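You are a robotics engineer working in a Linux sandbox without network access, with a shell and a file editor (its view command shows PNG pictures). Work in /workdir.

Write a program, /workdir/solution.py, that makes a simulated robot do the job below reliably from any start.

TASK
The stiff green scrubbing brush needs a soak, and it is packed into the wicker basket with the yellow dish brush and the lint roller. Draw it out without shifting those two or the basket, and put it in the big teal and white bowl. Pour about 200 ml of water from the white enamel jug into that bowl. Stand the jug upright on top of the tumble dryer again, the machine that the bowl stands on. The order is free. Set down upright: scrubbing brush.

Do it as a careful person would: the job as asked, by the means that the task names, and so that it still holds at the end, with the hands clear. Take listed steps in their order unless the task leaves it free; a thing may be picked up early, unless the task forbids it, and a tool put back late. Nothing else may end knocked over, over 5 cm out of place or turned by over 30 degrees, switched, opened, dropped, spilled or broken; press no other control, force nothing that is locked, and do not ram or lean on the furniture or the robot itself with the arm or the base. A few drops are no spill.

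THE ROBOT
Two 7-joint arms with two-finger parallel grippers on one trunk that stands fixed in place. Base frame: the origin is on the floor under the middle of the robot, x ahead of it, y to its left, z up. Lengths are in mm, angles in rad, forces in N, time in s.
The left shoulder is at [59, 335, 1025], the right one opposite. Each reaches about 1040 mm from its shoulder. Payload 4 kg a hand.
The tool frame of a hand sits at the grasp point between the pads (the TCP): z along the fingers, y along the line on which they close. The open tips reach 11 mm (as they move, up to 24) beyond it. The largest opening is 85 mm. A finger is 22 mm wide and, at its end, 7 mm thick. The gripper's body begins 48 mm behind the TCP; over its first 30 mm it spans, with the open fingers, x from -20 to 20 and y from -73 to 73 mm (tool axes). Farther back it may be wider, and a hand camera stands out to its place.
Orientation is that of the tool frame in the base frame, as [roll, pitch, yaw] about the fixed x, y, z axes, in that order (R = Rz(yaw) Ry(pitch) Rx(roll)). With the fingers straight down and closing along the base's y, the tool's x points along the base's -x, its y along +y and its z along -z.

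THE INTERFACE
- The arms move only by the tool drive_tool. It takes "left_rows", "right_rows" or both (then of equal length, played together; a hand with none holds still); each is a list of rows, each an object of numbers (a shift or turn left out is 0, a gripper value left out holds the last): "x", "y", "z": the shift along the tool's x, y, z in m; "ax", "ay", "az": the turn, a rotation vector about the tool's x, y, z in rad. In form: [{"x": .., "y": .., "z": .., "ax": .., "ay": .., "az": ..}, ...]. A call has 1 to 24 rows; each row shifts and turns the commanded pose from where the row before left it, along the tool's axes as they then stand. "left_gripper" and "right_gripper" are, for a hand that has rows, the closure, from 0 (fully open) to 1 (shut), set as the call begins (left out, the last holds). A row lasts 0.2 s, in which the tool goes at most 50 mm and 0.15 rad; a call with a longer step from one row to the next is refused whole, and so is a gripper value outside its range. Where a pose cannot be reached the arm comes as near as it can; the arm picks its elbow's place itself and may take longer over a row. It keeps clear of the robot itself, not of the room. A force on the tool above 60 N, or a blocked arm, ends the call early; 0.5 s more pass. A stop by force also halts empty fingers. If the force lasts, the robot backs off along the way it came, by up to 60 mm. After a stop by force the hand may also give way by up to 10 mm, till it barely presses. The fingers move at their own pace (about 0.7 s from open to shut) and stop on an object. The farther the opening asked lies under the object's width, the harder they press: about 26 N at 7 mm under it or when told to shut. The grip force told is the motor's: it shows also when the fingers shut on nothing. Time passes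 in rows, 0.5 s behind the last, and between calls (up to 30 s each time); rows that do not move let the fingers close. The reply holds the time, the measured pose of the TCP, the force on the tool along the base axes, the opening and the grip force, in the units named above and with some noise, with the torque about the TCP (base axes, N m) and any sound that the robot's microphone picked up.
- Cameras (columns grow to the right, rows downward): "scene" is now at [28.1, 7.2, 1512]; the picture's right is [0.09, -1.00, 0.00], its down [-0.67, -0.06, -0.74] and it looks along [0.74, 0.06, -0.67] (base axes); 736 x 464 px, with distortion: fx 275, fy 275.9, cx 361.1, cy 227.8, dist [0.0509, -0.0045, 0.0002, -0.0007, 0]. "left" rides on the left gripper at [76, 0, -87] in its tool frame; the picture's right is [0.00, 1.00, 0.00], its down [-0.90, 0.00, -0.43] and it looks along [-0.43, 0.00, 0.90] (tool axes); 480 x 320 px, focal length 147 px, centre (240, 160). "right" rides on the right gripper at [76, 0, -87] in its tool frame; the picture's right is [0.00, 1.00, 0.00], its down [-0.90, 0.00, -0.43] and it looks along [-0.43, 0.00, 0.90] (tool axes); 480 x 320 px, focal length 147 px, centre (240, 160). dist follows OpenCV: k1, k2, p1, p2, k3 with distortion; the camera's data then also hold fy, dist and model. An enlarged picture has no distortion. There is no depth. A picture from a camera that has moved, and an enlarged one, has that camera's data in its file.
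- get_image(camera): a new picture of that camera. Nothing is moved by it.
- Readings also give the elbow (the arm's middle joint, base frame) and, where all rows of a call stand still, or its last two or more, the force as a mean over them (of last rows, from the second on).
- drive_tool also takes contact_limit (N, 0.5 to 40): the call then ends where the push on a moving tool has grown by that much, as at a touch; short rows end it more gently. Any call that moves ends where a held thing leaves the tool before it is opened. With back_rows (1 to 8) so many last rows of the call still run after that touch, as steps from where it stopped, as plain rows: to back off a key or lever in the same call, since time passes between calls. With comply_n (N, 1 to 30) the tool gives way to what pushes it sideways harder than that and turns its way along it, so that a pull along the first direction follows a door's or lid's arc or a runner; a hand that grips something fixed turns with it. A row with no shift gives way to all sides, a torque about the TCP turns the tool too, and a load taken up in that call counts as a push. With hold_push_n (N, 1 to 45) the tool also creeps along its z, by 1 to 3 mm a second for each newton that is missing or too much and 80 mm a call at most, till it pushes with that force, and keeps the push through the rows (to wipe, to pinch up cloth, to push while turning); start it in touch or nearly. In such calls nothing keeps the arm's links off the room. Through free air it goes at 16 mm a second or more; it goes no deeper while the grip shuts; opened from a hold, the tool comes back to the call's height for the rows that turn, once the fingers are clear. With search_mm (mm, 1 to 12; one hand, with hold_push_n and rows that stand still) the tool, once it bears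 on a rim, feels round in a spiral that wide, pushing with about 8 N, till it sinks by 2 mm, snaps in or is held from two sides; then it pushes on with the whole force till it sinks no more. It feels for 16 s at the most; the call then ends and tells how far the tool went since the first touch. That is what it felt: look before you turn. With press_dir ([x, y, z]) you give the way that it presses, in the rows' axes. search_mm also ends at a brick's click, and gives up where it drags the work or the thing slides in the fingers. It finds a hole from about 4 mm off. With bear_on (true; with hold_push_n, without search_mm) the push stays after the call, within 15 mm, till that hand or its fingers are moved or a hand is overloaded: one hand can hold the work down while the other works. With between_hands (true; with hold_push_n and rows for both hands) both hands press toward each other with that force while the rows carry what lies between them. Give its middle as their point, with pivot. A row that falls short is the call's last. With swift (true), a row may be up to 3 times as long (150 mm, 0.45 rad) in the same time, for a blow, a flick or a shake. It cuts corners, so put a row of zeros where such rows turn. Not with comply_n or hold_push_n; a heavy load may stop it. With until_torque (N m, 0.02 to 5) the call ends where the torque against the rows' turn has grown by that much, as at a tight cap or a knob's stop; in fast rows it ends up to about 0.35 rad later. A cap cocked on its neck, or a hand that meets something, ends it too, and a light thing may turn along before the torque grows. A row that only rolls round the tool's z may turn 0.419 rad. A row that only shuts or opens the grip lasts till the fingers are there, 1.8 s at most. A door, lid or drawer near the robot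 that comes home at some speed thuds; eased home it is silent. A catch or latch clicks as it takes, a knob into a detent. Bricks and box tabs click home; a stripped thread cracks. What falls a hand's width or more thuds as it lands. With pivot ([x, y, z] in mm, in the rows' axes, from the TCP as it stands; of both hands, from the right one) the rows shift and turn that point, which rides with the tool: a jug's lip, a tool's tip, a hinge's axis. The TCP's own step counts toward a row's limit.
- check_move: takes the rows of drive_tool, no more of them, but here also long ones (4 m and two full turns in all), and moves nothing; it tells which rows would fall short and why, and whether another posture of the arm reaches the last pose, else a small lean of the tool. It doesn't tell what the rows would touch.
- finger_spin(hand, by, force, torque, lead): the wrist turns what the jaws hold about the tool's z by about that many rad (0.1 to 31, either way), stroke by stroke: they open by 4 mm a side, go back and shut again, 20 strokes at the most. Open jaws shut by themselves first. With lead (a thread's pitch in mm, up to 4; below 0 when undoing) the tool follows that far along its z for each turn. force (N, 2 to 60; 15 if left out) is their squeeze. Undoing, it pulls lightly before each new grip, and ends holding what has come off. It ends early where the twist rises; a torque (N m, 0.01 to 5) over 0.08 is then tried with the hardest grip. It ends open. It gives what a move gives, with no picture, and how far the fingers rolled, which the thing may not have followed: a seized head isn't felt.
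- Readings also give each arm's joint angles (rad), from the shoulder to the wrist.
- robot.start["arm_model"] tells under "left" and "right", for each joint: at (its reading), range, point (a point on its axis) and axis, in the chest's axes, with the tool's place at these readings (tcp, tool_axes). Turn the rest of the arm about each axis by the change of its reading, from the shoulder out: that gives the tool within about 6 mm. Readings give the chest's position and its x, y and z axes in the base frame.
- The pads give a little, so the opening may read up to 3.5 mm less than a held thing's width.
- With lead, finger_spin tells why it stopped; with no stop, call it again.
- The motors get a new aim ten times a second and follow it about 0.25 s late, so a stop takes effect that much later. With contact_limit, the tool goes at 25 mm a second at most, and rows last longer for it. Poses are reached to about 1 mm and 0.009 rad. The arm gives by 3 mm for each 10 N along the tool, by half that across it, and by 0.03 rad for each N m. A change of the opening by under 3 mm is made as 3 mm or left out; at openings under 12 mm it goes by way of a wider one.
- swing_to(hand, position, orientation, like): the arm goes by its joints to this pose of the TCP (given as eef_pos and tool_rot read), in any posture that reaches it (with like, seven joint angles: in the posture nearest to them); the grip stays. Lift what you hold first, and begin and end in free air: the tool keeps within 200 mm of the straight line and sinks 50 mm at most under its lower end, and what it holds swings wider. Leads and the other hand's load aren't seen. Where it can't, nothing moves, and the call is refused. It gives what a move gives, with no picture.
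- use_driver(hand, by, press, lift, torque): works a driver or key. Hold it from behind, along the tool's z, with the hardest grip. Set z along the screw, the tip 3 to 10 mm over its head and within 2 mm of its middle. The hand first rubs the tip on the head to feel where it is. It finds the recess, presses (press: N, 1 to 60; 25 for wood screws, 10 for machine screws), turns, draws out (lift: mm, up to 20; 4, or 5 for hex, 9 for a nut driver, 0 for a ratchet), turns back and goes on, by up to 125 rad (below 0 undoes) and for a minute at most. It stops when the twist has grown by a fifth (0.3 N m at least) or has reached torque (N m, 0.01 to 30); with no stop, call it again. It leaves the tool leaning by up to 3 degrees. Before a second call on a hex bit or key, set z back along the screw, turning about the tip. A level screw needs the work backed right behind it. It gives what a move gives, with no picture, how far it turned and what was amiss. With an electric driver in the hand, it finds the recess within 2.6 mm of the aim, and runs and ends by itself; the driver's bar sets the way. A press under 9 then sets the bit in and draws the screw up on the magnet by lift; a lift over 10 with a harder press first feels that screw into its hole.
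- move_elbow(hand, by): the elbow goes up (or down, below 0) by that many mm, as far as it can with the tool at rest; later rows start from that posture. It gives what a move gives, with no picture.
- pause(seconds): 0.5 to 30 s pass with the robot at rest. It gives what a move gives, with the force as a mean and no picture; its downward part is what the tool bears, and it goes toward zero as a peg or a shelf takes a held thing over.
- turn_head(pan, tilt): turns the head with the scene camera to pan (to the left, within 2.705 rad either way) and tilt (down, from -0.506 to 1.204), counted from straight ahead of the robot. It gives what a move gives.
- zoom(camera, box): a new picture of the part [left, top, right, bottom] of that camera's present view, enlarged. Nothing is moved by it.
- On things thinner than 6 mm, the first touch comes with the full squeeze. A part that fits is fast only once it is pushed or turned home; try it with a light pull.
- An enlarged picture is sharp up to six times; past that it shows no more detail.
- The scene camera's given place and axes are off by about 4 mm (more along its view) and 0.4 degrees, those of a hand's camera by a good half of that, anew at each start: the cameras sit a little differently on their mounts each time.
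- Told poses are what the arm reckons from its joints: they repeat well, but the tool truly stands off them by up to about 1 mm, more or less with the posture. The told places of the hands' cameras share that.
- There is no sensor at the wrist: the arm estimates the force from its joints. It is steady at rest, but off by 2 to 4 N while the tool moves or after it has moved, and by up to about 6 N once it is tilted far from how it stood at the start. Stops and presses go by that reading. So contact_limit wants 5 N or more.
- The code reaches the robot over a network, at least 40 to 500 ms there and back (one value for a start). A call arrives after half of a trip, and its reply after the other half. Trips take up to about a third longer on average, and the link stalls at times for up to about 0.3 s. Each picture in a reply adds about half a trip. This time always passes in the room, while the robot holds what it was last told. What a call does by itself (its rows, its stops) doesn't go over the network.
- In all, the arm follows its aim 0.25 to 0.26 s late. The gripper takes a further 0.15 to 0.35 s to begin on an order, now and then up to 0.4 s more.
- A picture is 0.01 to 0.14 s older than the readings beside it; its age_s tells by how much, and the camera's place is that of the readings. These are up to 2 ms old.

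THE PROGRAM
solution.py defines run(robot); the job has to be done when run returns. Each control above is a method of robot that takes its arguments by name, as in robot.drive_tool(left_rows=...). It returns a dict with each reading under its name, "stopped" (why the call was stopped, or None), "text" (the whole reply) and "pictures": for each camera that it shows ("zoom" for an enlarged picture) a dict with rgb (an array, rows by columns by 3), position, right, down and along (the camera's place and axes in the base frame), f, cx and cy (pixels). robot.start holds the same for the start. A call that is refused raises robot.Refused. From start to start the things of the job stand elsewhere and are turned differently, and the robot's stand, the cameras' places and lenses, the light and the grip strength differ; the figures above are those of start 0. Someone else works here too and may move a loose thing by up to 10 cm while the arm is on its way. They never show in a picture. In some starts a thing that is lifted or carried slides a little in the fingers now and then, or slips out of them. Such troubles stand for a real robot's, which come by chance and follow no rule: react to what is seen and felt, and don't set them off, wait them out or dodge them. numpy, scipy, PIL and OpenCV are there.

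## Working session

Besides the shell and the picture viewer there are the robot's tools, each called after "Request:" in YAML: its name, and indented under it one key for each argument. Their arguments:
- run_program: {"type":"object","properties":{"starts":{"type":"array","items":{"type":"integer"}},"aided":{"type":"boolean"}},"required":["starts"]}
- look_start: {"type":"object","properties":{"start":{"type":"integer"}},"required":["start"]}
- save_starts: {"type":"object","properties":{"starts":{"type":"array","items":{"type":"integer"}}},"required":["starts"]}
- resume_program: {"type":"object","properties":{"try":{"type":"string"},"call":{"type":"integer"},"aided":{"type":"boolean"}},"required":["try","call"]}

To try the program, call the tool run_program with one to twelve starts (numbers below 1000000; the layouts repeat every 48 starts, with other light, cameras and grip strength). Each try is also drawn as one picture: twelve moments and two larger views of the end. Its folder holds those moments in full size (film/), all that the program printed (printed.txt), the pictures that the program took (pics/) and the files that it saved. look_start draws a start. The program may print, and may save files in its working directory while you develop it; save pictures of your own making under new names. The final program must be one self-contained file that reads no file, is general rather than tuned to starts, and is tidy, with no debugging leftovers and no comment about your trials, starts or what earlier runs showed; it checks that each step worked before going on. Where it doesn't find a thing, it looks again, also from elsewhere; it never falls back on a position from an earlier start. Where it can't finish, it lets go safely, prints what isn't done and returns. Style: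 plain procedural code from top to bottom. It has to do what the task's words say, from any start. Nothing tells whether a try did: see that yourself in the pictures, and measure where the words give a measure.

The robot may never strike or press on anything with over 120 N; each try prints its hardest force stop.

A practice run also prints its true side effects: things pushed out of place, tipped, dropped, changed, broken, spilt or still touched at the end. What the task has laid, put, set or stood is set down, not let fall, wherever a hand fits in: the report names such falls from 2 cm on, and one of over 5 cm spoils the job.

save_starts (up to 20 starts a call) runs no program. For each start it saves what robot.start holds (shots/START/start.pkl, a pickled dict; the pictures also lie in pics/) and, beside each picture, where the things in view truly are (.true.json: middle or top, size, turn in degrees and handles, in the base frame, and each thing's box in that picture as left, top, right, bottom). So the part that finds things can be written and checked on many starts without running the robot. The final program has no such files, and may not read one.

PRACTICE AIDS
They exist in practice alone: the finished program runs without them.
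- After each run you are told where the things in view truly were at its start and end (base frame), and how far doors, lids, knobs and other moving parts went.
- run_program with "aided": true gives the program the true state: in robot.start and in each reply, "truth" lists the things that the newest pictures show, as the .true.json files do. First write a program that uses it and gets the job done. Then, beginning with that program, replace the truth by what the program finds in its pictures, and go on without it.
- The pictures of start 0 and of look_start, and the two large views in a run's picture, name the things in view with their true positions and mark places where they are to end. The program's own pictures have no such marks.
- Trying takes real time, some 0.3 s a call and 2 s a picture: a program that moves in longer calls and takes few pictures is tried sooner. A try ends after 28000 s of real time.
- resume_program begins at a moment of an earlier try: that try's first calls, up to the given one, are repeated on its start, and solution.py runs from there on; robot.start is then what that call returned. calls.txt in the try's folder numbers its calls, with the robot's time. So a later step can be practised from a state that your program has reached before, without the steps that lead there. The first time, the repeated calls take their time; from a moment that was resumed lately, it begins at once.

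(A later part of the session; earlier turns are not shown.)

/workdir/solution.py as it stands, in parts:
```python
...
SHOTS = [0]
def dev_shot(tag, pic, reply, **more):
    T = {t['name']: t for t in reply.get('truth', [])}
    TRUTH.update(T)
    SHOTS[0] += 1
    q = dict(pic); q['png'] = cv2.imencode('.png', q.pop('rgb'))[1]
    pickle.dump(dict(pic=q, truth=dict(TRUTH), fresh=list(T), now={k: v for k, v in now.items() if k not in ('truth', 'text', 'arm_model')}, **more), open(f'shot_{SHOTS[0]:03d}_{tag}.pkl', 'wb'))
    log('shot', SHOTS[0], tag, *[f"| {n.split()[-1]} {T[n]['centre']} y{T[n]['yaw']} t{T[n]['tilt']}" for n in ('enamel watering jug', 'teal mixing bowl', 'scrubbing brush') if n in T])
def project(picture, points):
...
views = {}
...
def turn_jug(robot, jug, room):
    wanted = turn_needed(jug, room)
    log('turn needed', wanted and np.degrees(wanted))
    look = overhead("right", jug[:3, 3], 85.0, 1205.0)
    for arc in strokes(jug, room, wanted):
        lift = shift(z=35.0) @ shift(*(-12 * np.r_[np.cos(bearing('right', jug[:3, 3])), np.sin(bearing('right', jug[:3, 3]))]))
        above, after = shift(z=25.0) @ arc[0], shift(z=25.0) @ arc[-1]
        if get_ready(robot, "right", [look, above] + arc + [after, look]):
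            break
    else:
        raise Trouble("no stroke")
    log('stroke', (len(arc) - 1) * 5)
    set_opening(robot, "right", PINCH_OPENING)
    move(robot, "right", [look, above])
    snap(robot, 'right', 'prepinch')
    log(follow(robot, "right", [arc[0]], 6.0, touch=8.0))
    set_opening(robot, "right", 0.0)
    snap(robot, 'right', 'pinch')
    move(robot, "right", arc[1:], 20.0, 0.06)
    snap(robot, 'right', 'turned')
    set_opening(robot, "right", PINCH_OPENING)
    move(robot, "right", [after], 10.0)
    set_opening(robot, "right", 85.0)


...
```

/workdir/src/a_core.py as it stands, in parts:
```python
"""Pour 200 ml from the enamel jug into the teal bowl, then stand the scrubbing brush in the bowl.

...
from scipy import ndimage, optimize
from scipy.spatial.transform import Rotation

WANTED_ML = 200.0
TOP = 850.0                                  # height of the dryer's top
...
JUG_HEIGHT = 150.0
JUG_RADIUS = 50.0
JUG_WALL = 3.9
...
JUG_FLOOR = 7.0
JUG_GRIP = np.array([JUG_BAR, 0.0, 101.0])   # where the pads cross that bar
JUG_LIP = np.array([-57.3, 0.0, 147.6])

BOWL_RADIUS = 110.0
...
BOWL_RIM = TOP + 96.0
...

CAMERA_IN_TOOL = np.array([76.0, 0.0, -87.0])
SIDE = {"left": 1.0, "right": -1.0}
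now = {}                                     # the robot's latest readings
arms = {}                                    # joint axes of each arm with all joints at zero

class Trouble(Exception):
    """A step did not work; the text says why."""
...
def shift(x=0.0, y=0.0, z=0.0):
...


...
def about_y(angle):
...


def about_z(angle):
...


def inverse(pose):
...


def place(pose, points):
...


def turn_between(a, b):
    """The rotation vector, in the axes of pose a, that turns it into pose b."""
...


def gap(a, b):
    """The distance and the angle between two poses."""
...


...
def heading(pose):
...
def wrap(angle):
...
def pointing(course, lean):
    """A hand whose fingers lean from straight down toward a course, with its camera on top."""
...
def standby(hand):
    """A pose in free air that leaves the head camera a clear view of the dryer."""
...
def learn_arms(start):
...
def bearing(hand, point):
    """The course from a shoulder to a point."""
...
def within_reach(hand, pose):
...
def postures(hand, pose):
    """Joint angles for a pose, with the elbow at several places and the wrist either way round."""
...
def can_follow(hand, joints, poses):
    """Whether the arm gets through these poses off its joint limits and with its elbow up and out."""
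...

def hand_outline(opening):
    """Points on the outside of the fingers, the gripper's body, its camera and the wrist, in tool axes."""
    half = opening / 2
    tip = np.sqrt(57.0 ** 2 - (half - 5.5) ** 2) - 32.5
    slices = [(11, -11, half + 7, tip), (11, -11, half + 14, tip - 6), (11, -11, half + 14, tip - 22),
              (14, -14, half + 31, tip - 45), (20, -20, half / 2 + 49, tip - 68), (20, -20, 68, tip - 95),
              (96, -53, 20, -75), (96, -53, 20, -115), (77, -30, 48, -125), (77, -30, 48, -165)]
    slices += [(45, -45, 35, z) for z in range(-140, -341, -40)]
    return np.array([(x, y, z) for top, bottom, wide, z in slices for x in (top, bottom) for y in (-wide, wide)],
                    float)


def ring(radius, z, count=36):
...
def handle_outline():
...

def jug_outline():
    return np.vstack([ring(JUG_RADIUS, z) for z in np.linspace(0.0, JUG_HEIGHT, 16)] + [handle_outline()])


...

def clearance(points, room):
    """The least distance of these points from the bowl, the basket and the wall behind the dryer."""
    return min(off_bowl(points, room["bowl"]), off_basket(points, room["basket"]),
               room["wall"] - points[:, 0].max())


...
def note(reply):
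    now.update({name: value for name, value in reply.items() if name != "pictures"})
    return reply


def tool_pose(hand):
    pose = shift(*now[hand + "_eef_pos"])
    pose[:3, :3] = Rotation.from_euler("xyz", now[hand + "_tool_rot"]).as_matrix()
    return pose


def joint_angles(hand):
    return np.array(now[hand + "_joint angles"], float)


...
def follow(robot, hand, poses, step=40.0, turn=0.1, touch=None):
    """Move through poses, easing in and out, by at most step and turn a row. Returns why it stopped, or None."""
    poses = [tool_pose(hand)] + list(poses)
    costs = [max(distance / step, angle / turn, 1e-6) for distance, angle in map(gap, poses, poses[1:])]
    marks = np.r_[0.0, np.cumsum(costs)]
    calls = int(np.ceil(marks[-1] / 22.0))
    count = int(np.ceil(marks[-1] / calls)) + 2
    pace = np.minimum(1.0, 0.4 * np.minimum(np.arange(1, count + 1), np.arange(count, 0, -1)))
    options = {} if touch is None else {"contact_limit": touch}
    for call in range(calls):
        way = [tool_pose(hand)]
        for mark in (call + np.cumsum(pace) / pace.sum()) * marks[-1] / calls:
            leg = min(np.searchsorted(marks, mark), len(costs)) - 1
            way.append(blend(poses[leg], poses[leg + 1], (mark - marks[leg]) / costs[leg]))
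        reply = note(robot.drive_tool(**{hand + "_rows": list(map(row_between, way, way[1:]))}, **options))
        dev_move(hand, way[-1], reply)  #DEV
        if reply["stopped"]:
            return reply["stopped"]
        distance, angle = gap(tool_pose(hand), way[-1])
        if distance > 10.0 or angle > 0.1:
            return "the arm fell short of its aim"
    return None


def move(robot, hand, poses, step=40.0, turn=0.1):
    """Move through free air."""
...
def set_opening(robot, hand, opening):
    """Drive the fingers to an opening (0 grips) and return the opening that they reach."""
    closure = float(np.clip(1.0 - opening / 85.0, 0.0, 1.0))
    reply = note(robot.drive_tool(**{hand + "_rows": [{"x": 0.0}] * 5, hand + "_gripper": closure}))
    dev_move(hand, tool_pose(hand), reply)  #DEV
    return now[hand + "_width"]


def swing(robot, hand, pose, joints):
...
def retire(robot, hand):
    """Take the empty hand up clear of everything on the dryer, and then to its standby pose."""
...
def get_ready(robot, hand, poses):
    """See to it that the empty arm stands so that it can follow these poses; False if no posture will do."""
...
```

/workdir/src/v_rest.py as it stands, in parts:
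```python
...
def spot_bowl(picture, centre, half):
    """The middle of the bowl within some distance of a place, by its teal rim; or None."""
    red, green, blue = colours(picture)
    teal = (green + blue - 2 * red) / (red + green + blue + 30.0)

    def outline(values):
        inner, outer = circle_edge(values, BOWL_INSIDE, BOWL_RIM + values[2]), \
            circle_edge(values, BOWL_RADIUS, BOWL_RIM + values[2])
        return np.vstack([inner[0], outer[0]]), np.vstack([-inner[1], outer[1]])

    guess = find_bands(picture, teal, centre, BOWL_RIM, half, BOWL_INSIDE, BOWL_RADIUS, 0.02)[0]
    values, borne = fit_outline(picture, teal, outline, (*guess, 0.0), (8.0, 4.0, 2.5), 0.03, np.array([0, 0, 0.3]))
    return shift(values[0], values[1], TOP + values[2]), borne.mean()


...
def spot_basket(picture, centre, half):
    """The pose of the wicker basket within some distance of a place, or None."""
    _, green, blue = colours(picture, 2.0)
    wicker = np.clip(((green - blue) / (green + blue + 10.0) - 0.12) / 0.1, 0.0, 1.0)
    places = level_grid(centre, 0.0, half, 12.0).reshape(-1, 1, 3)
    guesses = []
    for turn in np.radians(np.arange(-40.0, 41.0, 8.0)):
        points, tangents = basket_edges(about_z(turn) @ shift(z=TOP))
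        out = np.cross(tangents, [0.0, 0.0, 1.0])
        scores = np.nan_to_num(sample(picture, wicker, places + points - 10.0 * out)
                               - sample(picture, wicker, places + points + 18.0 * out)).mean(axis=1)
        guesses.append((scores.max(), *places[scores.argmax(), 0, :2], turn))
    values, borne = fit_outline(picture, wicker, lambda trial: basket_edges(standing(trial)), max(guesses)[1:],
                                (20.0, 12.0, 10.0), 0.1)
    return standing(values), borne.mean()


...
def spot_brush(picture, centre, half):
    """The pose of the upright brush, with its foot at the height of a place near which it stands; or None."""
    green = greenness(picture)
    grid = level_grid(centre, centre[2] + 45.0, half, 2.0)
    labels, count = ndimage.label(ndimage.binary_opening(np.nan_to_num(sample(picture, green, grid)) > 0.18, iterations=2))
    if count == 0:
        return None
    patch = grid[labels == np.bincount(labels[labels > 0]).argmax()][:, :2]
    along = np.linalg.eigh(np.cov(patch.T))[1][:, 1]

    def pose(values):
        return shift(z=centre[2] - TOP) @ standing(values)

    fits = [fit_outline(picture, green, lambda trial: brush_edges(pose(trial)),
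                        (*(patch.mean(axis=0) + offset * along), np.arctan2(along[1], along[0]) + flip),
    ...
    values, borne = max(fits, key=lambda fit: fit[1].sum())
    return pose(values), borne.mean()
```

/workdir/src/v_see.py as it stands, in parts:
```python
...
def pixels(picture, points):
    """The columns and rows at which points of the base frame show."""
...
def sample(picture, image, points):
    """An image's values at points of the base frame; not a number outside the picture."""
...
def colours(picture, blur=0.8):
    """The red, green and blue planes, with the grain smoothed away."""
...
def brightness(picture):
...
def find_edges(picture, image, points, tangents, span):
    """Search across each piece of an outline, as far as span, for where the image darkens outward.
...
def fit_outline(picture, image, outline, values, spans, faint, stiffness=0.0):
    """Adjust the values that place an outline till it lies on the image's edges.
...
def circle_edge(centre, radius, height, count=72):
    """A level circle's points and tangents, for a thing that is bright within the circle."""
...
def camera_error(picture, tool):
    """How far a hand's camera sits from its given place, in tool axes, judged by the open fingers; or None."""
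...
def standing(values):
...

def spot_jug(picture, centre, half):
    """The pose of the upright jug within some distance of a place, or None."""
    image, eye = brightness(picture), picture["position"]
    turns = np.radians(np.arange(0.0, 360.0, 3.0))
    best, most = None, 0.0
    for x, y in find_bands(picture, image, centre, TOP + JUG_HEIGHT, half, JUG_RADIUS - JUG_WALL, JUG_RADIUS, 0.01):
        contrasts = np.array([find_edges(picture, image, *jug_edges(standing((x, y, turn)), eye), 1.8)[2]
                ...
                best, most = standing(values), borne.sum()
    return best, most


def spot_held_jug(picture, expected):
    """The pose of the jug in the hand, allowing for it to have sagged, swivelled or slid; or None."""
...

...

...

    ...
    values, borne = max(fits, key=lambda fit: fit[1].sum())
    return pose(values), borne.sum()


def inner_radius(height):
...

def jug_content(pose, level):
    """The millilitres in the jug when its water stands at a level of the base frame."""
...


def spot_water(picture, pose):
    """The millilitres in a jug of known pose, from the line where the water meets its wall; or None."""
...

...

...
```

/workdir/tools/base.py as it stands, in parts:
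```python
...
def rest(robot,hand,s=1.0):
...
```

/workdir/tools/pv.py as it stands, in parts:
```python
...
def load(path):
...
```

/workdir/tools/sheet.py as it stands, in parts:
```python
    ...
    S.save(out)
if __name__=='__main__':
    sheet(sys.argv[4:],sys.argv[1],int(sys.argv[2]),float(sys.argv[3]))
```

View /workdir/view/a.png

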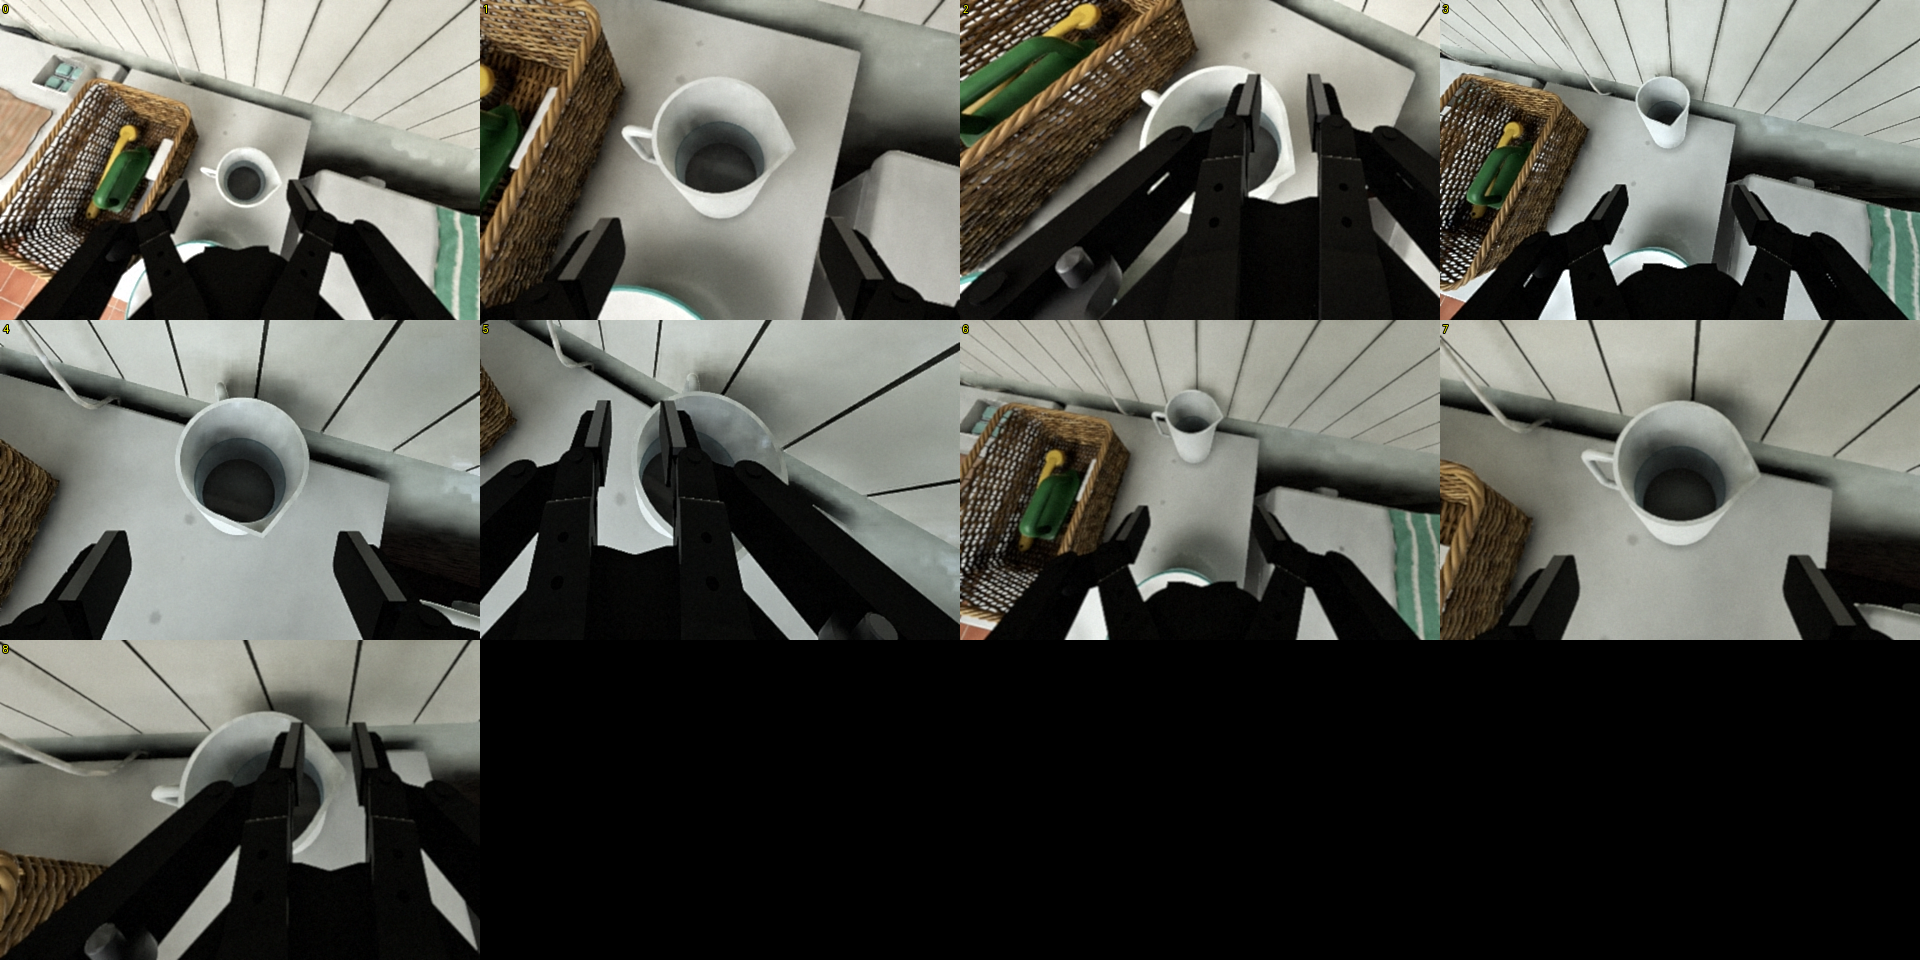

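```bash
cd /workdir; cp -r src /tmp/src_bak1; python - <<'E'
s=open('src/v_see.py').read()
s=s.replace('''    best, most = None, 0.0
''','''    best, most = None, 0.0
''').replace('''def spot_jug(picture, centre, half):
    """The pose of the upright jug within some distance of a place, or None."""''','''def spot_jug(picture, centre, half, enough):
    """The pose of the upright jug within some distance of a place; None unless enough of its outline shows."""''')
s=s.replace('''    return best, most
''','''    dev_seen("jug", best, most)  #DEV
    return best if most >= enough else None
''')
s=s.replace('''    return pose(values), borne.sum()
''','''    dev_seen("held", pose(values), borne.sum())  #DEV
    return pose(values) if borne.sum() >= 80.0 else None
''')
a=s.index('def spot_water')
s=s[:a]+'''def spot_water(picture, jug):
    """The millilitres in the upright jug, from the line where the water meets its wall; or None."""
    eye = place(inverse(jug), picture["position"])
    red = -np.log(colours(picture)[0] + 10.0)

    def outline(values):
        points, tangents = circle_edge((0.0, 0.0), inner_radius(values[0]), values[0], 90)
        at_rim = points + (eye - points) * (JUG_HEIGHT - values[0]) / (eye[2] - values[0])
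        seen = np.linalg.norm(at_rim[:, :2], axis=1) < 42.0
        return place(jug, points), (tangents * seen[:, None]) @ jug[:3, :3].T

    depths = np.arange(JUG_FLOOR + 5.0, 135.0)
    scores = np.array([np.minimum(find_edges(picture, red, *outline([depth]), 0.8)[2], 0.12).sum()
                       for depth in depths])
    peaks = (scores == ndimage.maximum_filter(scores, 9)) & (scores > 0.6 * scores.max())
    if not peaks.any():
        return None
    depth, borne = fit_outline(picture, red, outline, [depths[peaks][-1]], (1.5, 1.0), 0.05)
    log("water", round(jug_content(jug, TOP + depth[0])), "support", round(borne.sum()))  #DEV
    return jug_content(jug, TOP + depth[0]) if borne.sum() >= 16.0 else None


def spot_wall(picture, jug):
    """How far ahead there is room: up to the dark gap behind the dryer, or else as far as the picture goes."""
    x, y = np.meshgrid(jug[0, 3] + np.arange(40.0, 200.0, 2.0), jug[1, 3] + np.arange(-150.0, 150.0, 5.0))
    grey = np.log(sample(picture, brightness(picture), np.dstack([x, y, np.full_like(x, TOP)])) + 0.01)
    drops = np.percentile(np.nan_to_num(grey[:, :-6] - grey[:, 6:]), 75, axis=0)
    return x[0, drops.argmax() + 4] if drops.max() > 0.5 else x[0, 35]
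'''
open('src/v_see.py','w').write(s)
s=open('src/v_rest.py').read()
s=s.replace('''    return shift(values[0], values[1], TOP + values[2]), borne.mean()''','''    dev_seen("bowl", shift(values[0], values[1], TOP + values[2]), borne.mean())  #DEV
    return values[:2] if borne.mean() >= 0.4 else None''')
s=s.replace('''    return standing(values), borne.mean()''','''    dev_seen("basket", standing(values), borne.mean())  #DEV
    return standing(values) if borne.mean() >= 0.35 else None''')
s=s.replace('''    return pose(values), borne.mean()''','''    dev_seen("brush", pose(values), borne.mean())  #DEV
    return pose(values) if borne.mean() >= 0.5 else None''')
open('src/v_rest.py','w').write(s)

s=open('src/a_core.py').read()
s=s.replace('''JUG_LIP = np.array([-57.3, 0.0, 147.6])
''','''JUG_LIP = np.array([-57.3, 0.0, 147.6])      # tip of the spout
JUG_BRIM = np.array([-46.0, 0.0, 150.0])     # the water runs out till it is level with this point
JUG_TOE = np.array([-46.0, 0.0, 0.0])        # front edge of the foot
''')
s=s.replace('''CAMERA_IN_TOOL =''','''# The brush's frame lies in the middle of its bristle tips, with x toward its pointed end.
BRUSH_GRIP = np.array([-5.0, 0.0, 81.0])
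BRUSH_IN_BASKET = TOP + 8.0                  # height of the bristle tips
BRUSH_IN_BOWL = TOP + 32.0

NARROW = 26.0                                # opening for a finger to pass into the jug or through its handle
CAMERA_IN_TOOL =''')
s=s.replace('''arms = {}   ''','''views = {}                                   # for each camera, a whole picture and its mount's pose at that time
camera_errors = {}                           # how far each hand's camera sits from its given place
arms = {}   ''')
s=s.replace('''    return np.vstack([ring(JUG_RADIUS, z) for z in np.linspace(0.0, JUG_HEIGHT, 16)] + [handle_outline()])''',
'''    return np.vstack([ring(JUG_RADIUS, z) for z in np.linspace(0.0, JUG_HEIGHT, 16)] + [handle_outline(), JUG_LIP])''')
open('src/a_core.py','w').write(s)
E
cat > src/w_look.py <<'E'


# ---------------------------------------------------------------- looking

def close_up(robot, camera, points):
    """An enlarged picture that takes in these points."""
    view, then = views[camera]
    mount = tool_pose(camera) if camera in SIDE else then
    spots, size = pixels(view, place(then @ inverse(mount), points)), np.array(view["rgb"].shape[1::-1])
    low = np.clip(spots.min(axis=0), 0, size - 40)
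    high = np.clip(spots.max(axis=0), low + 40, size)
    reply = robot.zoom(camera=camera, box=[int(edge) for edge in (*low, *high)])
    picture = {name: np.asarray(value) for name, value in reply["pictures"]["zoom"].items()}
    picture["position"] = picture["position"] + mount[:3, :3] @ camera_errors.get(camera, np.zeros(3))
    dev_shot(camera, picture, reply)  #DEV
    return picture


def around(centre, radius, low, high):
    """Points on an upright cylinder, to aim a picture by."""
    return np.vstack([ring(radius, low), ring(radius, high)]) + [centre[0], centre[1], 0.0]


def check_camera(robot, hand):
    """Measure the place of a hand's camera against the open fingers, unless that has already worked."""
    if hand not in camera_errors:
        tool = tool_pose(hand)
        error = camera_error(close_up(robot, hand, place(tool, [(20.0, -90.0, 45.0), (-11.0, 90.0, -30.0)])), tool)
        log("camera error", hand, error)  #DEV
        if error is not None:
            camera_errors[hand] = error


def overhead(hand, point, back, height):
    """The hand with its camera at a height, looking down at a point from some way back."""
    for lean in (0.7, 0.8, 0.9, 1.0):
        pose = (shift(point[0], point[1], height) @ about_z(bearing(hand, point)) @ shift(-back)
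                @ pointing(0.0, lean) @ shift(*-CAMERA_IN_TOOL))
        if within_reach(hand, pose):
            return pose
    raise Trouble(f"the {hand} hand cannot get above that place")


def hover(robot, hand, pose):
    """Bring the empty hand, wide open, to a pose well above the things."""
    if not get_ready(robot, hand, [pose]):
        raise Trouble(f"the {hand} arm has no posture for a look from above")
    move(robot, hand, [pose])
    if now[hand + "_width"] < 84.0:
        set_opening(robot, hand, 85.0)
    check_camera(robot, hand)


def survey(robot):
    """The places of the bowl and the basket, as the head camera sees them."""
    for pan, tilt in ((0.0, 0.62), (0.25, 0.75), (-0.25, 0.5)):
        note(robot.turn_head(pan=pan, tilt=tilt))
        views["scene"] = robot.get_image(camera="scene")["pictures"]["scene"], np.eye(4)
        picture = close_up(robot, "scene", [(x, y, TOP + 60.0) for x in (380.0, 1120.0) for y in (-350.0, 440.0)])
        bowl, basket = spot_bowl(picture, (620.0, -60.0), 330.0), spot_basket(picture, (720.0, 170.0), 240.0)
        if bowl is not None and basket is not None:
            return {"bowl": bowl, "basket": basket}
    raise Trouble("the bowl and the basket are not to be seen")


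def check_bowl(robot, room, hand):
    """Look where the bowl is now, from a hand or else from the head. Returns how far it is from where it was."""
    for camera in (hand, "scene"):
        bowl = spot_bowl(close_up(robot, camera, around(room["bowl"], 230.0, BOWL_RIM, BOWL_RIM)), room["bowl"], 130.0)
        if bowl is not None:
            moved, room["bowl"] = np.linalg.norm(bowl - room["bowl"]), bowl
            return moved
    raise Trouble("the bowl is not to be seen")


def search_jug(robot, room):
    """The rough pose of the jug, looked for from several places behind and beside the bowl."""
    for offset in ((270.0, 15.0), (200.0, 90.0), (200.0, -70.0), (90.0, 0.0), (300.0, 60.0)):
        spot = room["bowl"] + offset
        hover(robot, "right", overhead("right", spot, 60.0, 1235.0))
        jug = spot_jug(close_up(robot, "right", around(spot, 200.0, TOP + JUG_HEIGHT, TOP + JUG_HEIGHT)),
                       spot, 150.0, 75.0)
        if jug is not None:
            return jug
    raise Trouble("no upright jug is to be seen")


def sight_jug(robot, room, jug):
    """The jug's pose and the millilitres in it, from straight above; jug is where it last stood, or None."""
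    for back in (85.0, 85.0, 65.0, 100.0, 50.0):
        guess = search_jug(robot, room) if jug is None else jug
        hover(robot, "right", overhead("right", guess[:3, 3], back, 1205.0))
        picture = close_up(robot, "right", around(guess[:3, 3], 125.0, TOP + JUG_HEIGHT, TOP + JUG_HEIGHT))
        jug = spot_jug(picture, guess[:3, 3], 80.0, 92.0)
        if jug is not None and gap(guess, jug)[0] < 30.0:
            water = spot_water(picture, jug)
            if water is not None:
                room["wall"] = max(spot_wall(picture, jug), place(jug, jug_outline())[:, 0].max() + 6.0)
                log("wall", round(room["wall"]))  #DEV
                return jug, water
    raise Trouble("the jug and its water cannot be made out")


def jug_is_still_there(robot, jug):
    """Whether the hand's camera, from close by, shows the jug where it was."""
    seen = spot_jug(close_up(robot, "right", around(jug[:3, 3], 115.0, TOP + 90.0, TOP + JUG_HEIGHT)),
                    jug[:3, 3], 40.0, 50.0)
    return seen is not None and gap(jug, seen)[0] < 5.0
E
cat > src/x_jug.py <<'E'


# ---------------------------------------------------------------- turning the jug's handle to the right

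def handle_grip(lean):
    """The hand in the jug's frame, with one finger through the handle and its pads on the upright bar."""
    return shift(*JUG_GRIP) @ pointing(np.pi / 2 + SKEW, lean) @ shift(z=-8.0)


def handle_lean(jug, room, leeway):
    """A lean at which the hand can take the handle, or None if the handle points more than leeway amiss."""
    if abs(wrap(heading(jug) - bearing("right", jug[:3, 3]) + 1.6)) > leeway:
        return None
    for lean in (1.0, 1.15, 1.3):
        way = [jug @ handle_grip(lean) @ shift(z=-back) for back in (0.0, 25.0, 50.0)]
        if (all(within_reach("right", pose) for pose in way + [shift(z=60.0) @ way[0]])
                and min(clearance(place(pose, hand_outline(NARROW)), room) for pose in way) > 6.0):
            return lean
    return None


def turn_needed(jug, room):
    """The least turn on the spot after which the handle can be taken, without it meeting anything on the way."""
    turns = []
    for step in (0.08, -0.08):
        for turn in step * np.arange(1, 72):
            turned = jug @ about_z(turn)
            if clearance(place(turned, handle_outline()), room) < 4.0:
                break
            if all(handle_lean(turned @ about_z(off), room, LEEWAY) for off in (-0.2, 0.0, 0.2)):
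                turns.append(turn)
                break
    if not turns:
        raise Trouble("the jug's handle cannot be brought round")
    return min(turns, key=abs)


def rim_pinch(jug, course, side, lean):
    """The hand pinching the rim on the left or right with the lower corners of its fingertips."""
    depth = 13.0
    corner = shift(-depth / np.tan(2 * lean), side * (JUG_RADIUS - JUG_WALL + 0.5), JUG_HEIGHT - depth)
    return shift(*jug[:3, 3]) @ about_z(course) @ corner @ pointing(0.0, lean) @ shift(11.0, 0.0, -24.5)


def strokes(jug, room, wanted):
    """Arcs along which the pinching hand can turn the jug the wanted way; the longest and easiest come first."""
    step = np.copysign(0.08, wanted)
    courses = bearing("right", jug[:3, 3]) + 0.15 + step * np.arange(-14, 15)
    found = []
    for side, lean in ((1, 1.02), (-1, 1.02), (1, 1.2), (-1, 1.2)):
        poses = [rim_pinch(jug, course, side, lean) for course in courses]
        free = [within_reach("right", shift(z=25.0) @ pose)
                and clearance(place(pose, hand_outline(NARROW)), room) > 4.0 for pose in poses] + [False]
        for first, course in enumerate(courses):
            if free[first] and abs(wrap(course + side * np.pi / 2 - heading(jug))) < 2.1:
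                most = min(free.index(False, first) - first - 1, round(wanted / step), 18)
                found += [(lean - 1.0 - count / 20.0, abs(2 * first + count - 28), poses[first:first + count + 1])
                          for count in range(most, min(most - 1, 2), -4) if count]
    return [poses for _, _, poses in sorted(found, key=lambda stroke: stroke[:2])]


def turn_jug(robot, room, jug):
    """Turn the jug on the spot by its rim, as far toward a good hold as one stroke goes."""
    look, above = tool_pose("right"), shift(z=25.0)
    wanted = turn_needed(jug, room)
    for arc in strokes(jug, room, wanted):
        if get_ready(robot, "right", [look, above @ arc[0]] + arc + [above @ arc[-1], look]):
            break
    else:
        raise Trouble("the arm has no posture for turning the jug")
    log("turn needed", round(np.degrees(wanted)), "stroke", round(np.degrees(0.08 * (len(arc) - 1))))  #DEV
    set_opening(robot, "right", NARROW)
    move(robot, "right", [look, shift(z=45.0) @ arc[0]])
    for pose in (above @ arc[0], None):
        if not jug_is_still_there(robot, jug):
            return
        if pose is not None:
            move(robot, "right", [pose], 10.0)
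    if not follow(robot, "right", [arc[0]], 6.0, touch=8.0) and 2.0 < set_opening(robot, "right", 0.0) < 10.0:
        follow(robot, "right", arc[1:], 20.0, 0.06)
    set_opening(robot, "right", NARROW)
    move(robot, "right", [shift(z=35.0) @ tool_pose("right")], 10.0)


# ---------------------------------------------------------------- pouring

def tilt_keeping(water, edge):
    """The tilt toward the spout at which that many millilitres stand level with a point of the jug."""
    return optimize.brentq(lambda tilt: jug_content(about_y(-tilt) @ shift(*-edge), 0.0) - water, -0.1, 1.5)


def tipped(jug, tilt):
    """The standing jug rocked forward onto the front edge of its foot."""
    return jug @ shift(*JUG_TOE) @ about_y(-tilt) @ shift(*-JUG_TOE)


def lifting(jug, room, tilt):
    """The jug's poses from standing, over rocking toward a tilt as far as there is room, to above the bowl's rim.

    Tilted, the jug hangs more nearly under the fingers and so strains their hold less."""
    way, angle = [jug], 0.0
    for ahead in np.linspace(0.0, tilt, 8)[1:]:
        if angle > 0.15 and clearance(place(tipped(jug, ahead), jug_outline()), room) < 6.0:
            break
        angle = ahead
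        way.append(shift(z=4.0 * angle) @ tipped(jug, angle))
    course = bearing("right", jug[:3, 3])
    high = shift(-25.0 * np.cos(course), -25.0 * np.sin(course), BOWL_RIM - TOP + 20.0) @ tipped(jug, tilt)
    return way + [shift(z=30.0) @ way[-1], high]


def pouring(bowl, course, tilts):
    """The jug's poses at these tilts, with its lip near the bowl's middle and its belly just clear of the rim."""
    heights = BOWL_RIM + 10.0 + np.minimum(JUG_LIP[2] * np.cos(tilts), (BOWL_RADIUS - 30.0) / np.tan(tilts))
    return [shift(*bowl, height) @ about_z(course) @ shift(30.0) @ about_y(-tilt) @ shift(*-JUG_LIP)
            for tilt, height in zip(tilts, heights)]


def pour_ways(room, grip, carry, keep):
    """For each side from which to pour, best first: the handle's course and the hand's poses there and back."""
    tilts = np.linspace(carry, tilt_keeping(keep, JUG_BRIM) + 0.08, 10)
    for course in (-0.9, -0.7, -1.1, -0.5, -1.3, -0.3, -1.5):
        poses = [pose @ grip for pose in pouring(room["bowl"], course, tilts)]
        yield course, poses + poses[::-1]


def carry_jug(robot, poses, grip, step, turn):
    """Move the held jug through poses and look at it. Returns the hand's pose in the jug's frame, as it is now."""
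    move(robot, "right", [pose @ grip for pose in poses], step, turn)
    if now["right_width"] < 4.0:
        raise Trouble("the jug has left the hand")
    expected = tool_pose("right") @ inverse(grip)
    seen = spot_held_jug(close_up(robot, "right", place(expected, around((25.0, 0.0), 100.0, 90.0, 160.0))), expected)
    return grip if seen is None else inverse(seen) @ tool_pose("right")


def take_handle(robot, room, jug, lean, carry, keep):
    """Reach through the jug's handle and grip it; False if the hand came away empty."""
    look, grip = tool_pose("right"), handle_grip(lean)
    before = jug @ grip @ shift(z=-55.0)
    way = [look, shift(z=70.0) @ before, before] + [pose @ grip for pose in lifting(jug, room, carry)]
    if not any(get_ready(robot, "right", way + poses + way[:0:-1]) for _, poses in pour_ways(room, grip, carry, keep)):
        raise Trouble("the arm has no posture for pouring")
    set_opening(robot, "right", NARROW)
    move(robot, "right", way[:3])
    for back in (30.0, 0.0):
        if not jug_is_still_there(robot, jug) or follow(robot, "right", [jug @ grip @ shift(z=-back)], 6.0, touch=8.0):
            return False
    return jug_is_still_there(robot, jug) and 5.0 < set_opening(robot, "right", 0.0) < 14.0


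def leave_handle(robot):
    """Open the fingers a little, draw them straight back out of the handle, and raise the hand."""
    set_opening(robot, "right", NARROW - 4.0)
    out = tool_pose("right") @ shift(z=-55.0)
    move(robot, "right", [out], 10.0)
    move(robot, "right", [shift(z=70.0) @ out])


def free_spot(jug, room):
    """The jug's old place or, if the bowl has come too near that, the nearest one toward the basket."""
    spots = [shift(x, y) @ jug for y in np.arange(0.0, 121.0, 20.0) for x in (0.0, 20.0, -20.0, 40.0)]
    return next((spot for spot in spots if clearance(place(spot, jug_outline()), room) > 4.0), jug)


def pour(robot, room, jug, grip, carry, keep):
    """Lift the gripped jug, tilt it over the bowl till it keeps that many millilitres, and stand it back."""
    way = lifting(jug, room, carry)
    back = []
    try:
        grip = carry_jug(robot, way[1:-1], grip, 8.0, 0.05)
        grip = carry_jug(robot, way[-1:], grip, 15.0, 0.05)
        back = way[-1:]
        for _ in range(4):
            course = next((course for course, poses in pour_ways(room, grip, carry, keep)
                           if can_follow("right", joint_angles("right"), poses)), None)
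            if course is None:
                raise Trouble("the arm cannot tilt the jug over the bowl")
            grip = carry_jug(robot, pouring(room["bowl"], course, [carry]), grip, 20.0, 0.05)
            if check_bowl(robot, room, "scene") < 12.0:
                break
        else:
            raise Trouble("the bowl does not stay in its place")
        tilt, last = carry, tilt_keeping(keep, JUG_BRIM)
        for aim, turn in ((last - 0.25, 0.04), (last - 0.05, 0.015), (last, 0.008)):
            back = pouring(room["bowl"], course, np.linspace(aim, carry, 10))[1:] + way[-1:]
            grip = carry_jug(robot, pouring(room["bowl"], course, np.linspace(tilt, aim, 6))[1:], grip, 20.0, turn)
            tilt = aim
        note(robot.pause(seconds=3.0))
        dev_pour(robot, room, grip)  #DEV
    finally:
        if now["right_width"] >= 4.0:
            stand_jug(robot, room, free_spot(jug, room), grip, back)


def stand_jug(robot, room, spot, grip, back):
    """Carry the jug back along some poses, lower it onto the front edge of its foot and rock it upright."""
    way = lifting(spot, room, 0.26)
    grip = carry_jug(robot, back + way[:-3:-1] if back else [way[-2]], grip, 20.0, 0.05)
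    move(robot, "right", [pose @ grip for pose in way[-3::-1]], 4.0, 0.04)


def pour_water(robot, room):
    """Look at the jug, then turn it or pour from it, till it stands on the dryer with the wanted amount gone."""
    jug, water = sight_jug(robot, room, None)
    keep = aim = water - WANTED_ML
    if keep < 20.0:
        raise Trouble("the jug holds too little water")
    for _ in range(14):
        lean = handle_lean(jug, room, LEEWAY)
        poured = False
        if lean is None:
            turn_jug(robot, room, jug)
        else:
            carry = np.clip(tilt_keeping(water, JUG_LIP) - 0.17, 0.1, 0.55)
            try:
                if take_handle(robot, room, jug, lean, carry, aim):
                    pour(robot, room, jug, handle_grip(lean), carry, aim)
                    poured = True
            except Trouble as trouble:
                print(f"Starting over with the jug: {trouble}.")
            leave_handle(robot)
        jug, water = sight_jug(robot, room, jug)
        if water < keep + 30.0:
            return keep + WANTED_ML - water
        if poured:
            aim = max(aim - (water - keep), keep - 60.0)
    raise Trouble(f"only about {max(keep + WANTED_ML - water, 0.0):.0f} ml have been poured")
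E
cat > src/y_brush.py <<'E'


# ---------------------------------------------------------------- moving the brush

def brush_near(robot, centre, half):
    """The upright brush, as the left hand's camera shows it near a place; or None."""
    return spot_brush(close_up(robot, "left", around(centre, half, centre[2] + 40.0, centre[2] + 40.0)), centre, half)


def sight_brush(robot, room):
    """The brush's pose, looked for from above the basket and from above the bowl."""
    basket, bowl = np.r_[room["basket"][:2, 3], BRUSH_IN_BASKET], np.r_[room["bowl"], BRUSH_IN_BOWL]
    for spot, back in ((basket, 60.0), (bowl, 60.0), (basket, 0.0), ((basket + bowl) / 2, 60.0), (basket, 120.0)):
        hover(robot, "left", overhead("left", spot, back, 1190.0))
        brush = brush_near(robot, spot, 200.0)
        if brush is not None:
            return brush
    raise Trouble("no upright scrubbing brush is to be seen")


def brush_grip(brush):
    """The hand in the brush's frame, astride its handle and pointing away from the robot."""
    away = abs(wrap(heading(brush) - bearing("left", brush[:3, 3]))) < np.pi / 2
    return shift(*BRUSH_GRIP) @ pointing(0.0 if away else np.pi, 0.45)


def over_bowl(room, grip, height):
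    """The hand's pose with the brush in the middle of the bowl, that far above where it comes to rest."""
    course = bearing("left", room["bowl"]) - heading(grip @ about_y(-np.pi / 2))
    return shift(*room["bowl"], BRUSH_IN_BOWL + height) @ about_z(course) @ grip


def take_brush(robot, room, brush):
    """Come down on the brush's handle in stages and grip it. Returns the hand in the brush's frame, or None."""
    grip = brush_grip(brush)
    way = [shift(z=height) @ brush @ grip for height in (90.0, 0.0, 150.0)]
    if not get_ready(robot, "left", [tool_pose("left")] + way + [over_bowl(room, grip, up) for up in (125.0, -10.0)]):
        raise Trouble("the left arm has no posture for the brush")
    set_opening(robot, "left", 55.0)
    move(robot, "left", way[:1])
    for height in (40.0, 0.0, 0.0):
        seen = brush_near(robot, brush[:3, 3], 130.0)
        if seen is None or gap(brush, seen)[0] > 10.0 or gap(brush, seen)[1] > 0.12:
            return None
        brush = seen
        if follow(robot, "left", [shift(z=height) @ brush @ grip], 10.0, touch=8.0):
            return None
    return grip if 18.0 < set_opening(robot, "left", 0.0) < 34.0 else None


def lower_brush(robot, pose):
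    """Lower the held brush toward a pose till it bears; a stop counts when a second try gets no farther."""
    for _ in range(4):
        height = tool_pose("left")[2, 3]
        if not follow(robot, "left", [pose], 3.0, touch=6.0) or height - tool_pose("left")[2, 3] < 3.0:
            return


def move_brush(robot, room, grip):
    """Lift the gripped brush straight out from between its neighbours and set it down in the bowl."""
    taken = tool_pose("left")
    try:
        move(robot, "left", [shift(z=150.0) @ taken], 15.0)
        dev_brush(robot)  #DEV
        for height in (125.0, 125.0, 75.0):
            move(robot, "left", [over_bowl(room, grip, height)], 25.0)
            check_bowl(robot, room, "left")
        move(robot, "left", [over_bowl(room, grip, 75.0), over_bowl(room, grip, 25.0)], 15.0)
        dev_brush(robot)  #DEV
    except Trouble:
        if now["left_width"] > 10.0:
            move(robot, "left", [shift(z=150.0) @ taken, shift(z=40.0) @ taken], 15.0)
            lower_brush(robot, taken)
        raise
    lower_brush(robot, over_bowl(room, grip, -10.0))


def soak_brush(robot, room):
    """Look for the brush and move it, till it is seen standing in the bowl."""
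    for _ in range(6):
        brush = sight_brush(robot, room)
        if np.linalg.norm(brush[:2, 3] - room["bowl"]) < 35.0:
            return
        try:
            grip = take_brush(robot, room, brush)
            if grip is not None:
                move_brush(robot, room, grip)
        except Trouble as trouble:
            print(f"Starting over with the brush: {trouble}.")
        set_opening(robot, "left", 55.0)
        here = tool_pose("left")
        move(robot, "left", [shift(z=max(1060.0 - here[2, 3], 0.0)) @ here], 20.0)
    raise Trouble("it could not be taken and set down")


# ---------------------------------------------------------------- the job

def run(robot):
    note(robot.start)
    learn_arms(robot.start)
    try:
        for hand in SIDE:
            views[hand] = robot.start["pictures"][hand], tool_pose(hand)
            swing(robot, hand, standby(hand), postures(hand, standby(hand))[0])
            check_camera(robot, hand)
        room = survey(robot)
    except (Trouble, robot.Refused) as trouble:
        print(f"Not done: neither the pouring nor the brush, since {trouble}.")
        return

    try:
        print(f"About {pour_water(robot, room):.0f} ml are poured, and the jug stands on the dryer.")
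    except (Trouble, robot.Refused) as trouble:
        print(f"Not done: the pouring, since {trouble}.")

    try:
        retire(robot, "right")
        dev_pool(robot, room)  #DEV
        soak_brush(robot, room)
        print("The scrubbing brush stands in the bowl.")
        retire(robot, "left")
    except (Trouble, robot.Refused) as trouble:
        print(f"Not done: the brush, since {trouble}.")
E
python - <<'E'
s=open('/workdir/src/a_core.py').read()
s=s.replace('''NARROW = 26.0 ''','''SKEW = 0.12                                  # how far the fingers point in toward the jug as they hold its handle
LEEWAY = 0.5                                 # how far the handle may point off the best course for taking it
NARROW = 26.0 ''')
open('/workdir/src/a_core.py','w').write(s)
E
cat > src/dev.py <<'E'


import pickle, sys, time
LOG = open('log.txt', 'w', buffering=1)
np.set_printoptions(precision=1, suppress=True, linewidth=200)
TRUTH = {}
def log(*a): print(f"{now.get('time',0):6.1f}", *a, file=LOG)
def dev_caller():
    f = sys._getframe(1)
    while f.f_code.co_name.startswith(('dev_', '<')) or f.f_code.co_name in ('follow', 'move', 'close_up', 'set_opening', 'swing'): f = f.f_back
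    return f.f_code.co_name
def dev_move(hand, aim, reply):
    d, a = gap(tool_pose(hand), aim)
    log('  ', dev_caller(), hand[0], tool_pose(hand)[:3, 3].round(), f'err {d:.1f} {a:.3f}', 'F', now[hand+'_force'], 'w', now[hand+'_width'], now[hand+'_gripper_force'], 'q', joint_angles(hand))
    for l in reply['text'].split('\n'):
        if not l.startswith(('left_', 'right_', 'time', 'chest', 'head', 'left joints', 'right joints')): log('   !', l)
SHOTS = [0]
def dev_shot(camera, pic, reply, **more):
    tag = dev_caller().replace('_', '') + camera[0]
    T = {t['name']: t for t in reply.get('truth', [])}
    TRUTH.update(T)
    SHOTS[0] += 1
    q = dict(pic); q['png'] = cv2.imencode('.png', q.pop('rgb'))[1]
    pickle.dump(dict(pic=q, truth=dict(TRUTH), fresh=list(T), now={k: v for k, v in now.items() if k not in ('truth', 'text', 'arm_model')}, **more), open(f'shot_{SHOTS[0]:03d}_{tag}.pkl', 'wb'))
    log('shot', SHOTS[0], tag)
def dev_seen(kind, pose, support):
    if pose is None: return log('seen', kind, None)
    name = dict(jug='enamel watering jug', held='enamel watering jug', bowl='teal mixing bowl', brush='scrubbing brush', basket='wicker basket')[kind]
    c = place(pose, [14, 0, 75]) if kind in ('jug', 'held') else pose[:3, 3]
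    t = TRUTH.get(name); more = ''
    if kind == 'held':
        g = inverse(inverse(pose) @ tool_pose('right')); n = inverse(handle_grip(1.0))
        more = f" slip {place(inverse(n) @ g, JUG_GRIP) - JUG_GRIP} {np.degrees(turn_between(n, g))}"
    log('seen', kind, c.round(), f'y{np.degrees(heading(pose)):.0f} t{np.degrees(np.arccos(min(pose[2,2],1))):.1f} sup {support:.2f}', f"TRUE {t['centre']} y{t['yaw']} t{t['tilt']}" if t else '', more)
def dev_pour(robot, room, grip):
    P = tool_pose('right') @ inverse(grip)
    log('model keeps', round(jug_content(P, place(P, JUG_BRIM)[2])))
    close_up(robot, 'scene', around(room['bowl'], 150, 870, 1020))
def dev_pool(robot, room):
    close_up(robot, 'scene', around(room['bowl'], 125, 870, 950))
def dev_brush(robot):
    close_up(robot, 'left', around(tool_pose('left')[:3, 3], 130, tool_pose('left')[2, 3] - 40, tool_pose('left')[2, 3] - 40))
E
cat > tools/mk.sh <<'E'
#!/bin/bash
# mk.sh dev|final
cd /workdir
P="src/a_core.py src/v_see.py src/v_rest.py src/w_look.py src/x_jug.py src/y_brush.py"
if [ "$1" = final ]; then cat $P | grep -v '#DEV' > solution.py; else cat $P src/dev.py > solution.py; fi
python -m py_compile solution.py && wc -l solution.py
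E
chmod +x tools/mk.sh; tools/mk.sh dev
cat > tools/fake.py <<'E'
# kinematic stand-in for planning checks only
import sys,pickle,json,time,os
import numpy as np
src=open('/workdir/solution.py').read()
os.chdir('/tmp')
DRY={0:795,1:795,2:745,3:695,4:795,5:795,6:695,7:745,8:745,9:745,10:745,11:695,12:695,13:745,14:745,15:795,16:745,17:745,18:745,19:795}
def trial(s,yaw=None,off=(0,0),water=520.):
    G={};exec(src,G)
    st=pickle.load(open(f'/workdir/shots/{s}/start.pkl','rb'))
    T={}
    for c in ('left','right','scene'):
        for t in json.load(open(f'/workdir/shots/{s}/pics/000_{c}.true.json'))['things']: T[t['name']]=t
    R=G['Rotation'];ev=[];shift,about_z,inv=G['shift'],G['about_z'],G['inverse']
    t=T['enamel watering jug'];b=T['scrubbing brush']['centre']
    W=dict(jug=shift(*off)@shift(*t['centre'][:2],850)@about_z(np.radians(t['yaw']))@shift(-14),bowl=np.array(T['teal mixing bowl']['centre'][:2]),brush=shift(b[0],b[1],858),water=water,minc=1e3,minj=1e3)
    if yaw is not None: W['jug']=shift(*W['jug'][:3,3])@about_z(np.radians(yaw))
    room=dict(bowl=W['bowl'],basket=shift(b[0]+3,b[1],850),wall=DRY[s]+290)
    if G['clearance'](G['place'](W['jug'],G['jug_outline']()),room)<3: return None
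    class Rb:
        start=st
        class Refused(Exception): pass
        def __init__(s): s.q={h:np.array(st[h+'_joint angles']) for h in('left','right')};s.w={'left':85,'right':85};s.sw=0;s.hold={}
        def rep(s):
            r={'stopped':None,'text':'time','time':0,'pictures':dict(st['pictures'],zoom=st['pictures']['scene'])}
            for h in s.q:
                P=G['chain'](G['arms'][h],s.q[h])[0]
                r.update({h+'_eef_pos':P[:3,3],h+'_tool_rot':R.from_matrix(P[:3,:3]).as_euler('xyz'),h+'_joint angles':s.q[h],h+'_width':s.w[h]})
            return r
        def swing_to(s,hand,position,orientation,like): s.q[hand]=np.array(like);s.sw+=1;return s.rep()
        def drive_tool(s,**k):
            for h in s.q:
                thing='jug' if h=='right' else 'brush'
                P=G['chain'](G['arms'][h],s.q[h])[0]
                if h+'_gripper' in k:
                    s.w[h]=85*(1-k[h+'_gripper']); s.hold.pop(h,None)
                    if s.w[h]==0: s.hold[h]=inv(P)@W[thing]; s.w[h]=9 if h=='right' else 25
                for r in k.get(h+'_rows',[]):
                    P=P@shift(*[1000*r.get(a,0) for a in'xyz'])@G['spin']([r.get('a'+a,0) for a in'xyz'])
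                    q=G['settle'](h,s.q[h],P)[0]
                    if q is not None: s.q[h]=q
                    else: ev.append('IK!')
                    if h=='right':
                        W['minc']=min(W['minc'],G['clearance'](G['place'](P,G['hand_outline'](s.w[h])),room))
                    if h in s.hold:
                        W[thing]=J=P@s.hold[h]
                        if h=='right':
                            W['water']=min(W['water'],G['jug_content'](J,G['place'](J,G['JUG_BRIM'])[2]))
                            W['minj']=min(W['minj'],G['clearance'](G['place'](J,G['jug_outline']()),room))
            return s.rep()
        def __getattr__(s,n): return lambda **k:s.rep()
    for n in ('dev_shot','dev_move','dev_seen','dev_pour','dev_pool','dev_brush'): G[n]=lambda *a,**k:None
    G['log']=lambda *a:ev.append(f'{a[1]}/{a[3]}') if a[0]=='turn needed' else None
    G['print']=lambda a: ev.append(a[:60]) if not a.startswith(('The scr','About 20','About 199')) else None
    G.update(camera_error=lambda *a:np.zeros(3),spot_jug=lambda *a:W['jug'].copy(),spot_held_jug=lambda *a:W['jug'].copy(),spot_water=lambda *a:W['water'],
      spot_wall=lambda p,j:DRY[s]+284 if DRY[s]+284<j[0,3]+190 else j[0,3]+110,spot_bowl=lambda *a:W['bowl'].copy(),spot_basket=lambda *a:room['basket'],spot_brush=lambda *a:W['brush'].copy())
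    lift=G['lifting']
    def lifting(j,r,t):
        w=lift(j,r,t)
        if t!=0.26: W['tip']=round(np.degrees(np.arccos(w[-2][2,2]))); W['H']=round(np.degrees(G['heading'](j)))
        return w
    G['lifting']=lifting
    t=time.time();rb=Rb()
    G['run'](rb)
    return f"{s} yaw {yaw} off {off}: "+'; '.join(ev)+f" | H {W.get('H')} tip {W.get('tip')} hand {W['minc']:.0f} jug {W['minj']:.0f} swings {rb.sw} {time.time()-t:.1f}s"
if __name__=='__main__':
    for s in sys.argv[1:]: print(trial(int(s)),flush=True)
E
python tools/fake.py 0 1 2 3 4 5 6 7 8 9 > /tmp/f1.txt & python tools/fake.py 10 11 12 13 14 15 16 17 18 19 > /tmp/f2.txt; wait; cat /tmp/f1.txt /tmp/f2.txt
```

```text
1172 solution.py
0 yaw None off (0, 0): -138/78; -60/60 | H -72 tip 32 hand 67 jug 12 swings 6 2.2s
1 yaw None off (0, 0): Starting over with the jug: the arm has no posture for pouri; IK!; Not done: the pouring, since the right hand did not get thro | H -60 tip 32 hand 161 jug 1000 swings 4 0.9s
2 yaw None off (0, 0): 138/83; 55/55 | H -97 tip 32 hand 47 jug 13 swings 5 3.7s
3 yaw None off (0, 0):  | H -90 tip 32 hand 69 jug 13 swings 5 0.5s
4 yaw None off (0, 0): -124/60; -64/60 | H -58 tip 32 hand 68 jug 13 swings 6 5.5s
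5 yaw None off (0, 0): -156/50; -105/64; -41/41 | H -59 tip 32 hand 43 jug 13 swings 6 7.5s
6 yaw None off (0, 0): 238/83; 156/83; 73/73 | H -92 tip 32 hand 27 jug 3 swings 8 2.9s
7 yaw None off (0, 0):  | H -86 tip 32 hand 15 jug 13 swings 5 0.8s
8 yaw None off (0, 0): 69/69 | H -93 tip 32 hand 40 jug 13 swings 4 1.2s
9 yaw None off (0, 0):  | H -90 tip 32 hand 37 jug 13 swings 4 0.4s
10 yaw None off (0, 0): 50/50 | H -86 tip 23 hand 30 jug 7 swings 4 0.9s
11 yaw None off (0, 0): -124/73; -50/50 | H -57 tip 32 hand 35 jug 13 swings 5 1.3s
12 yaw None off (0, 0): -151/78; -73/73 | H -65 tip 32 hand 39 jug 12 swings 6 2.0s
13 yaw None off (0, 0): 174/55; 119/73; 46/46 | H -95 tip 32 hand 15 jug 13 swings 6 2.1s
14 yaw None off (0, 0): -151/73; -78/73 | H -61 tip 32 hand 44 jug 12 swings 6 1.6s
15 yaw None off (0, 0): 55/55 | H -96 tip 32 hand 46 jug 13 swings 4 1.1s
16 yaw None off (0, 0): -55/55 | H -65 tip 32 hand 83 jug 13 swings 4 0.5s
17 yaw None off (0, 0): -119/78; -41/41 | H -63 tip 32 hand 73 jug 13 swings 5 1.5s
18 yaw None off (0, 0): 101/83; 18/18 | H -87 tip 18 hand 15 jug 13 swings 5 2.5s
19 yaw None off (0, 0):  | H -76 tip 18 hand 70 jug 13 swings 4 0.4s
```

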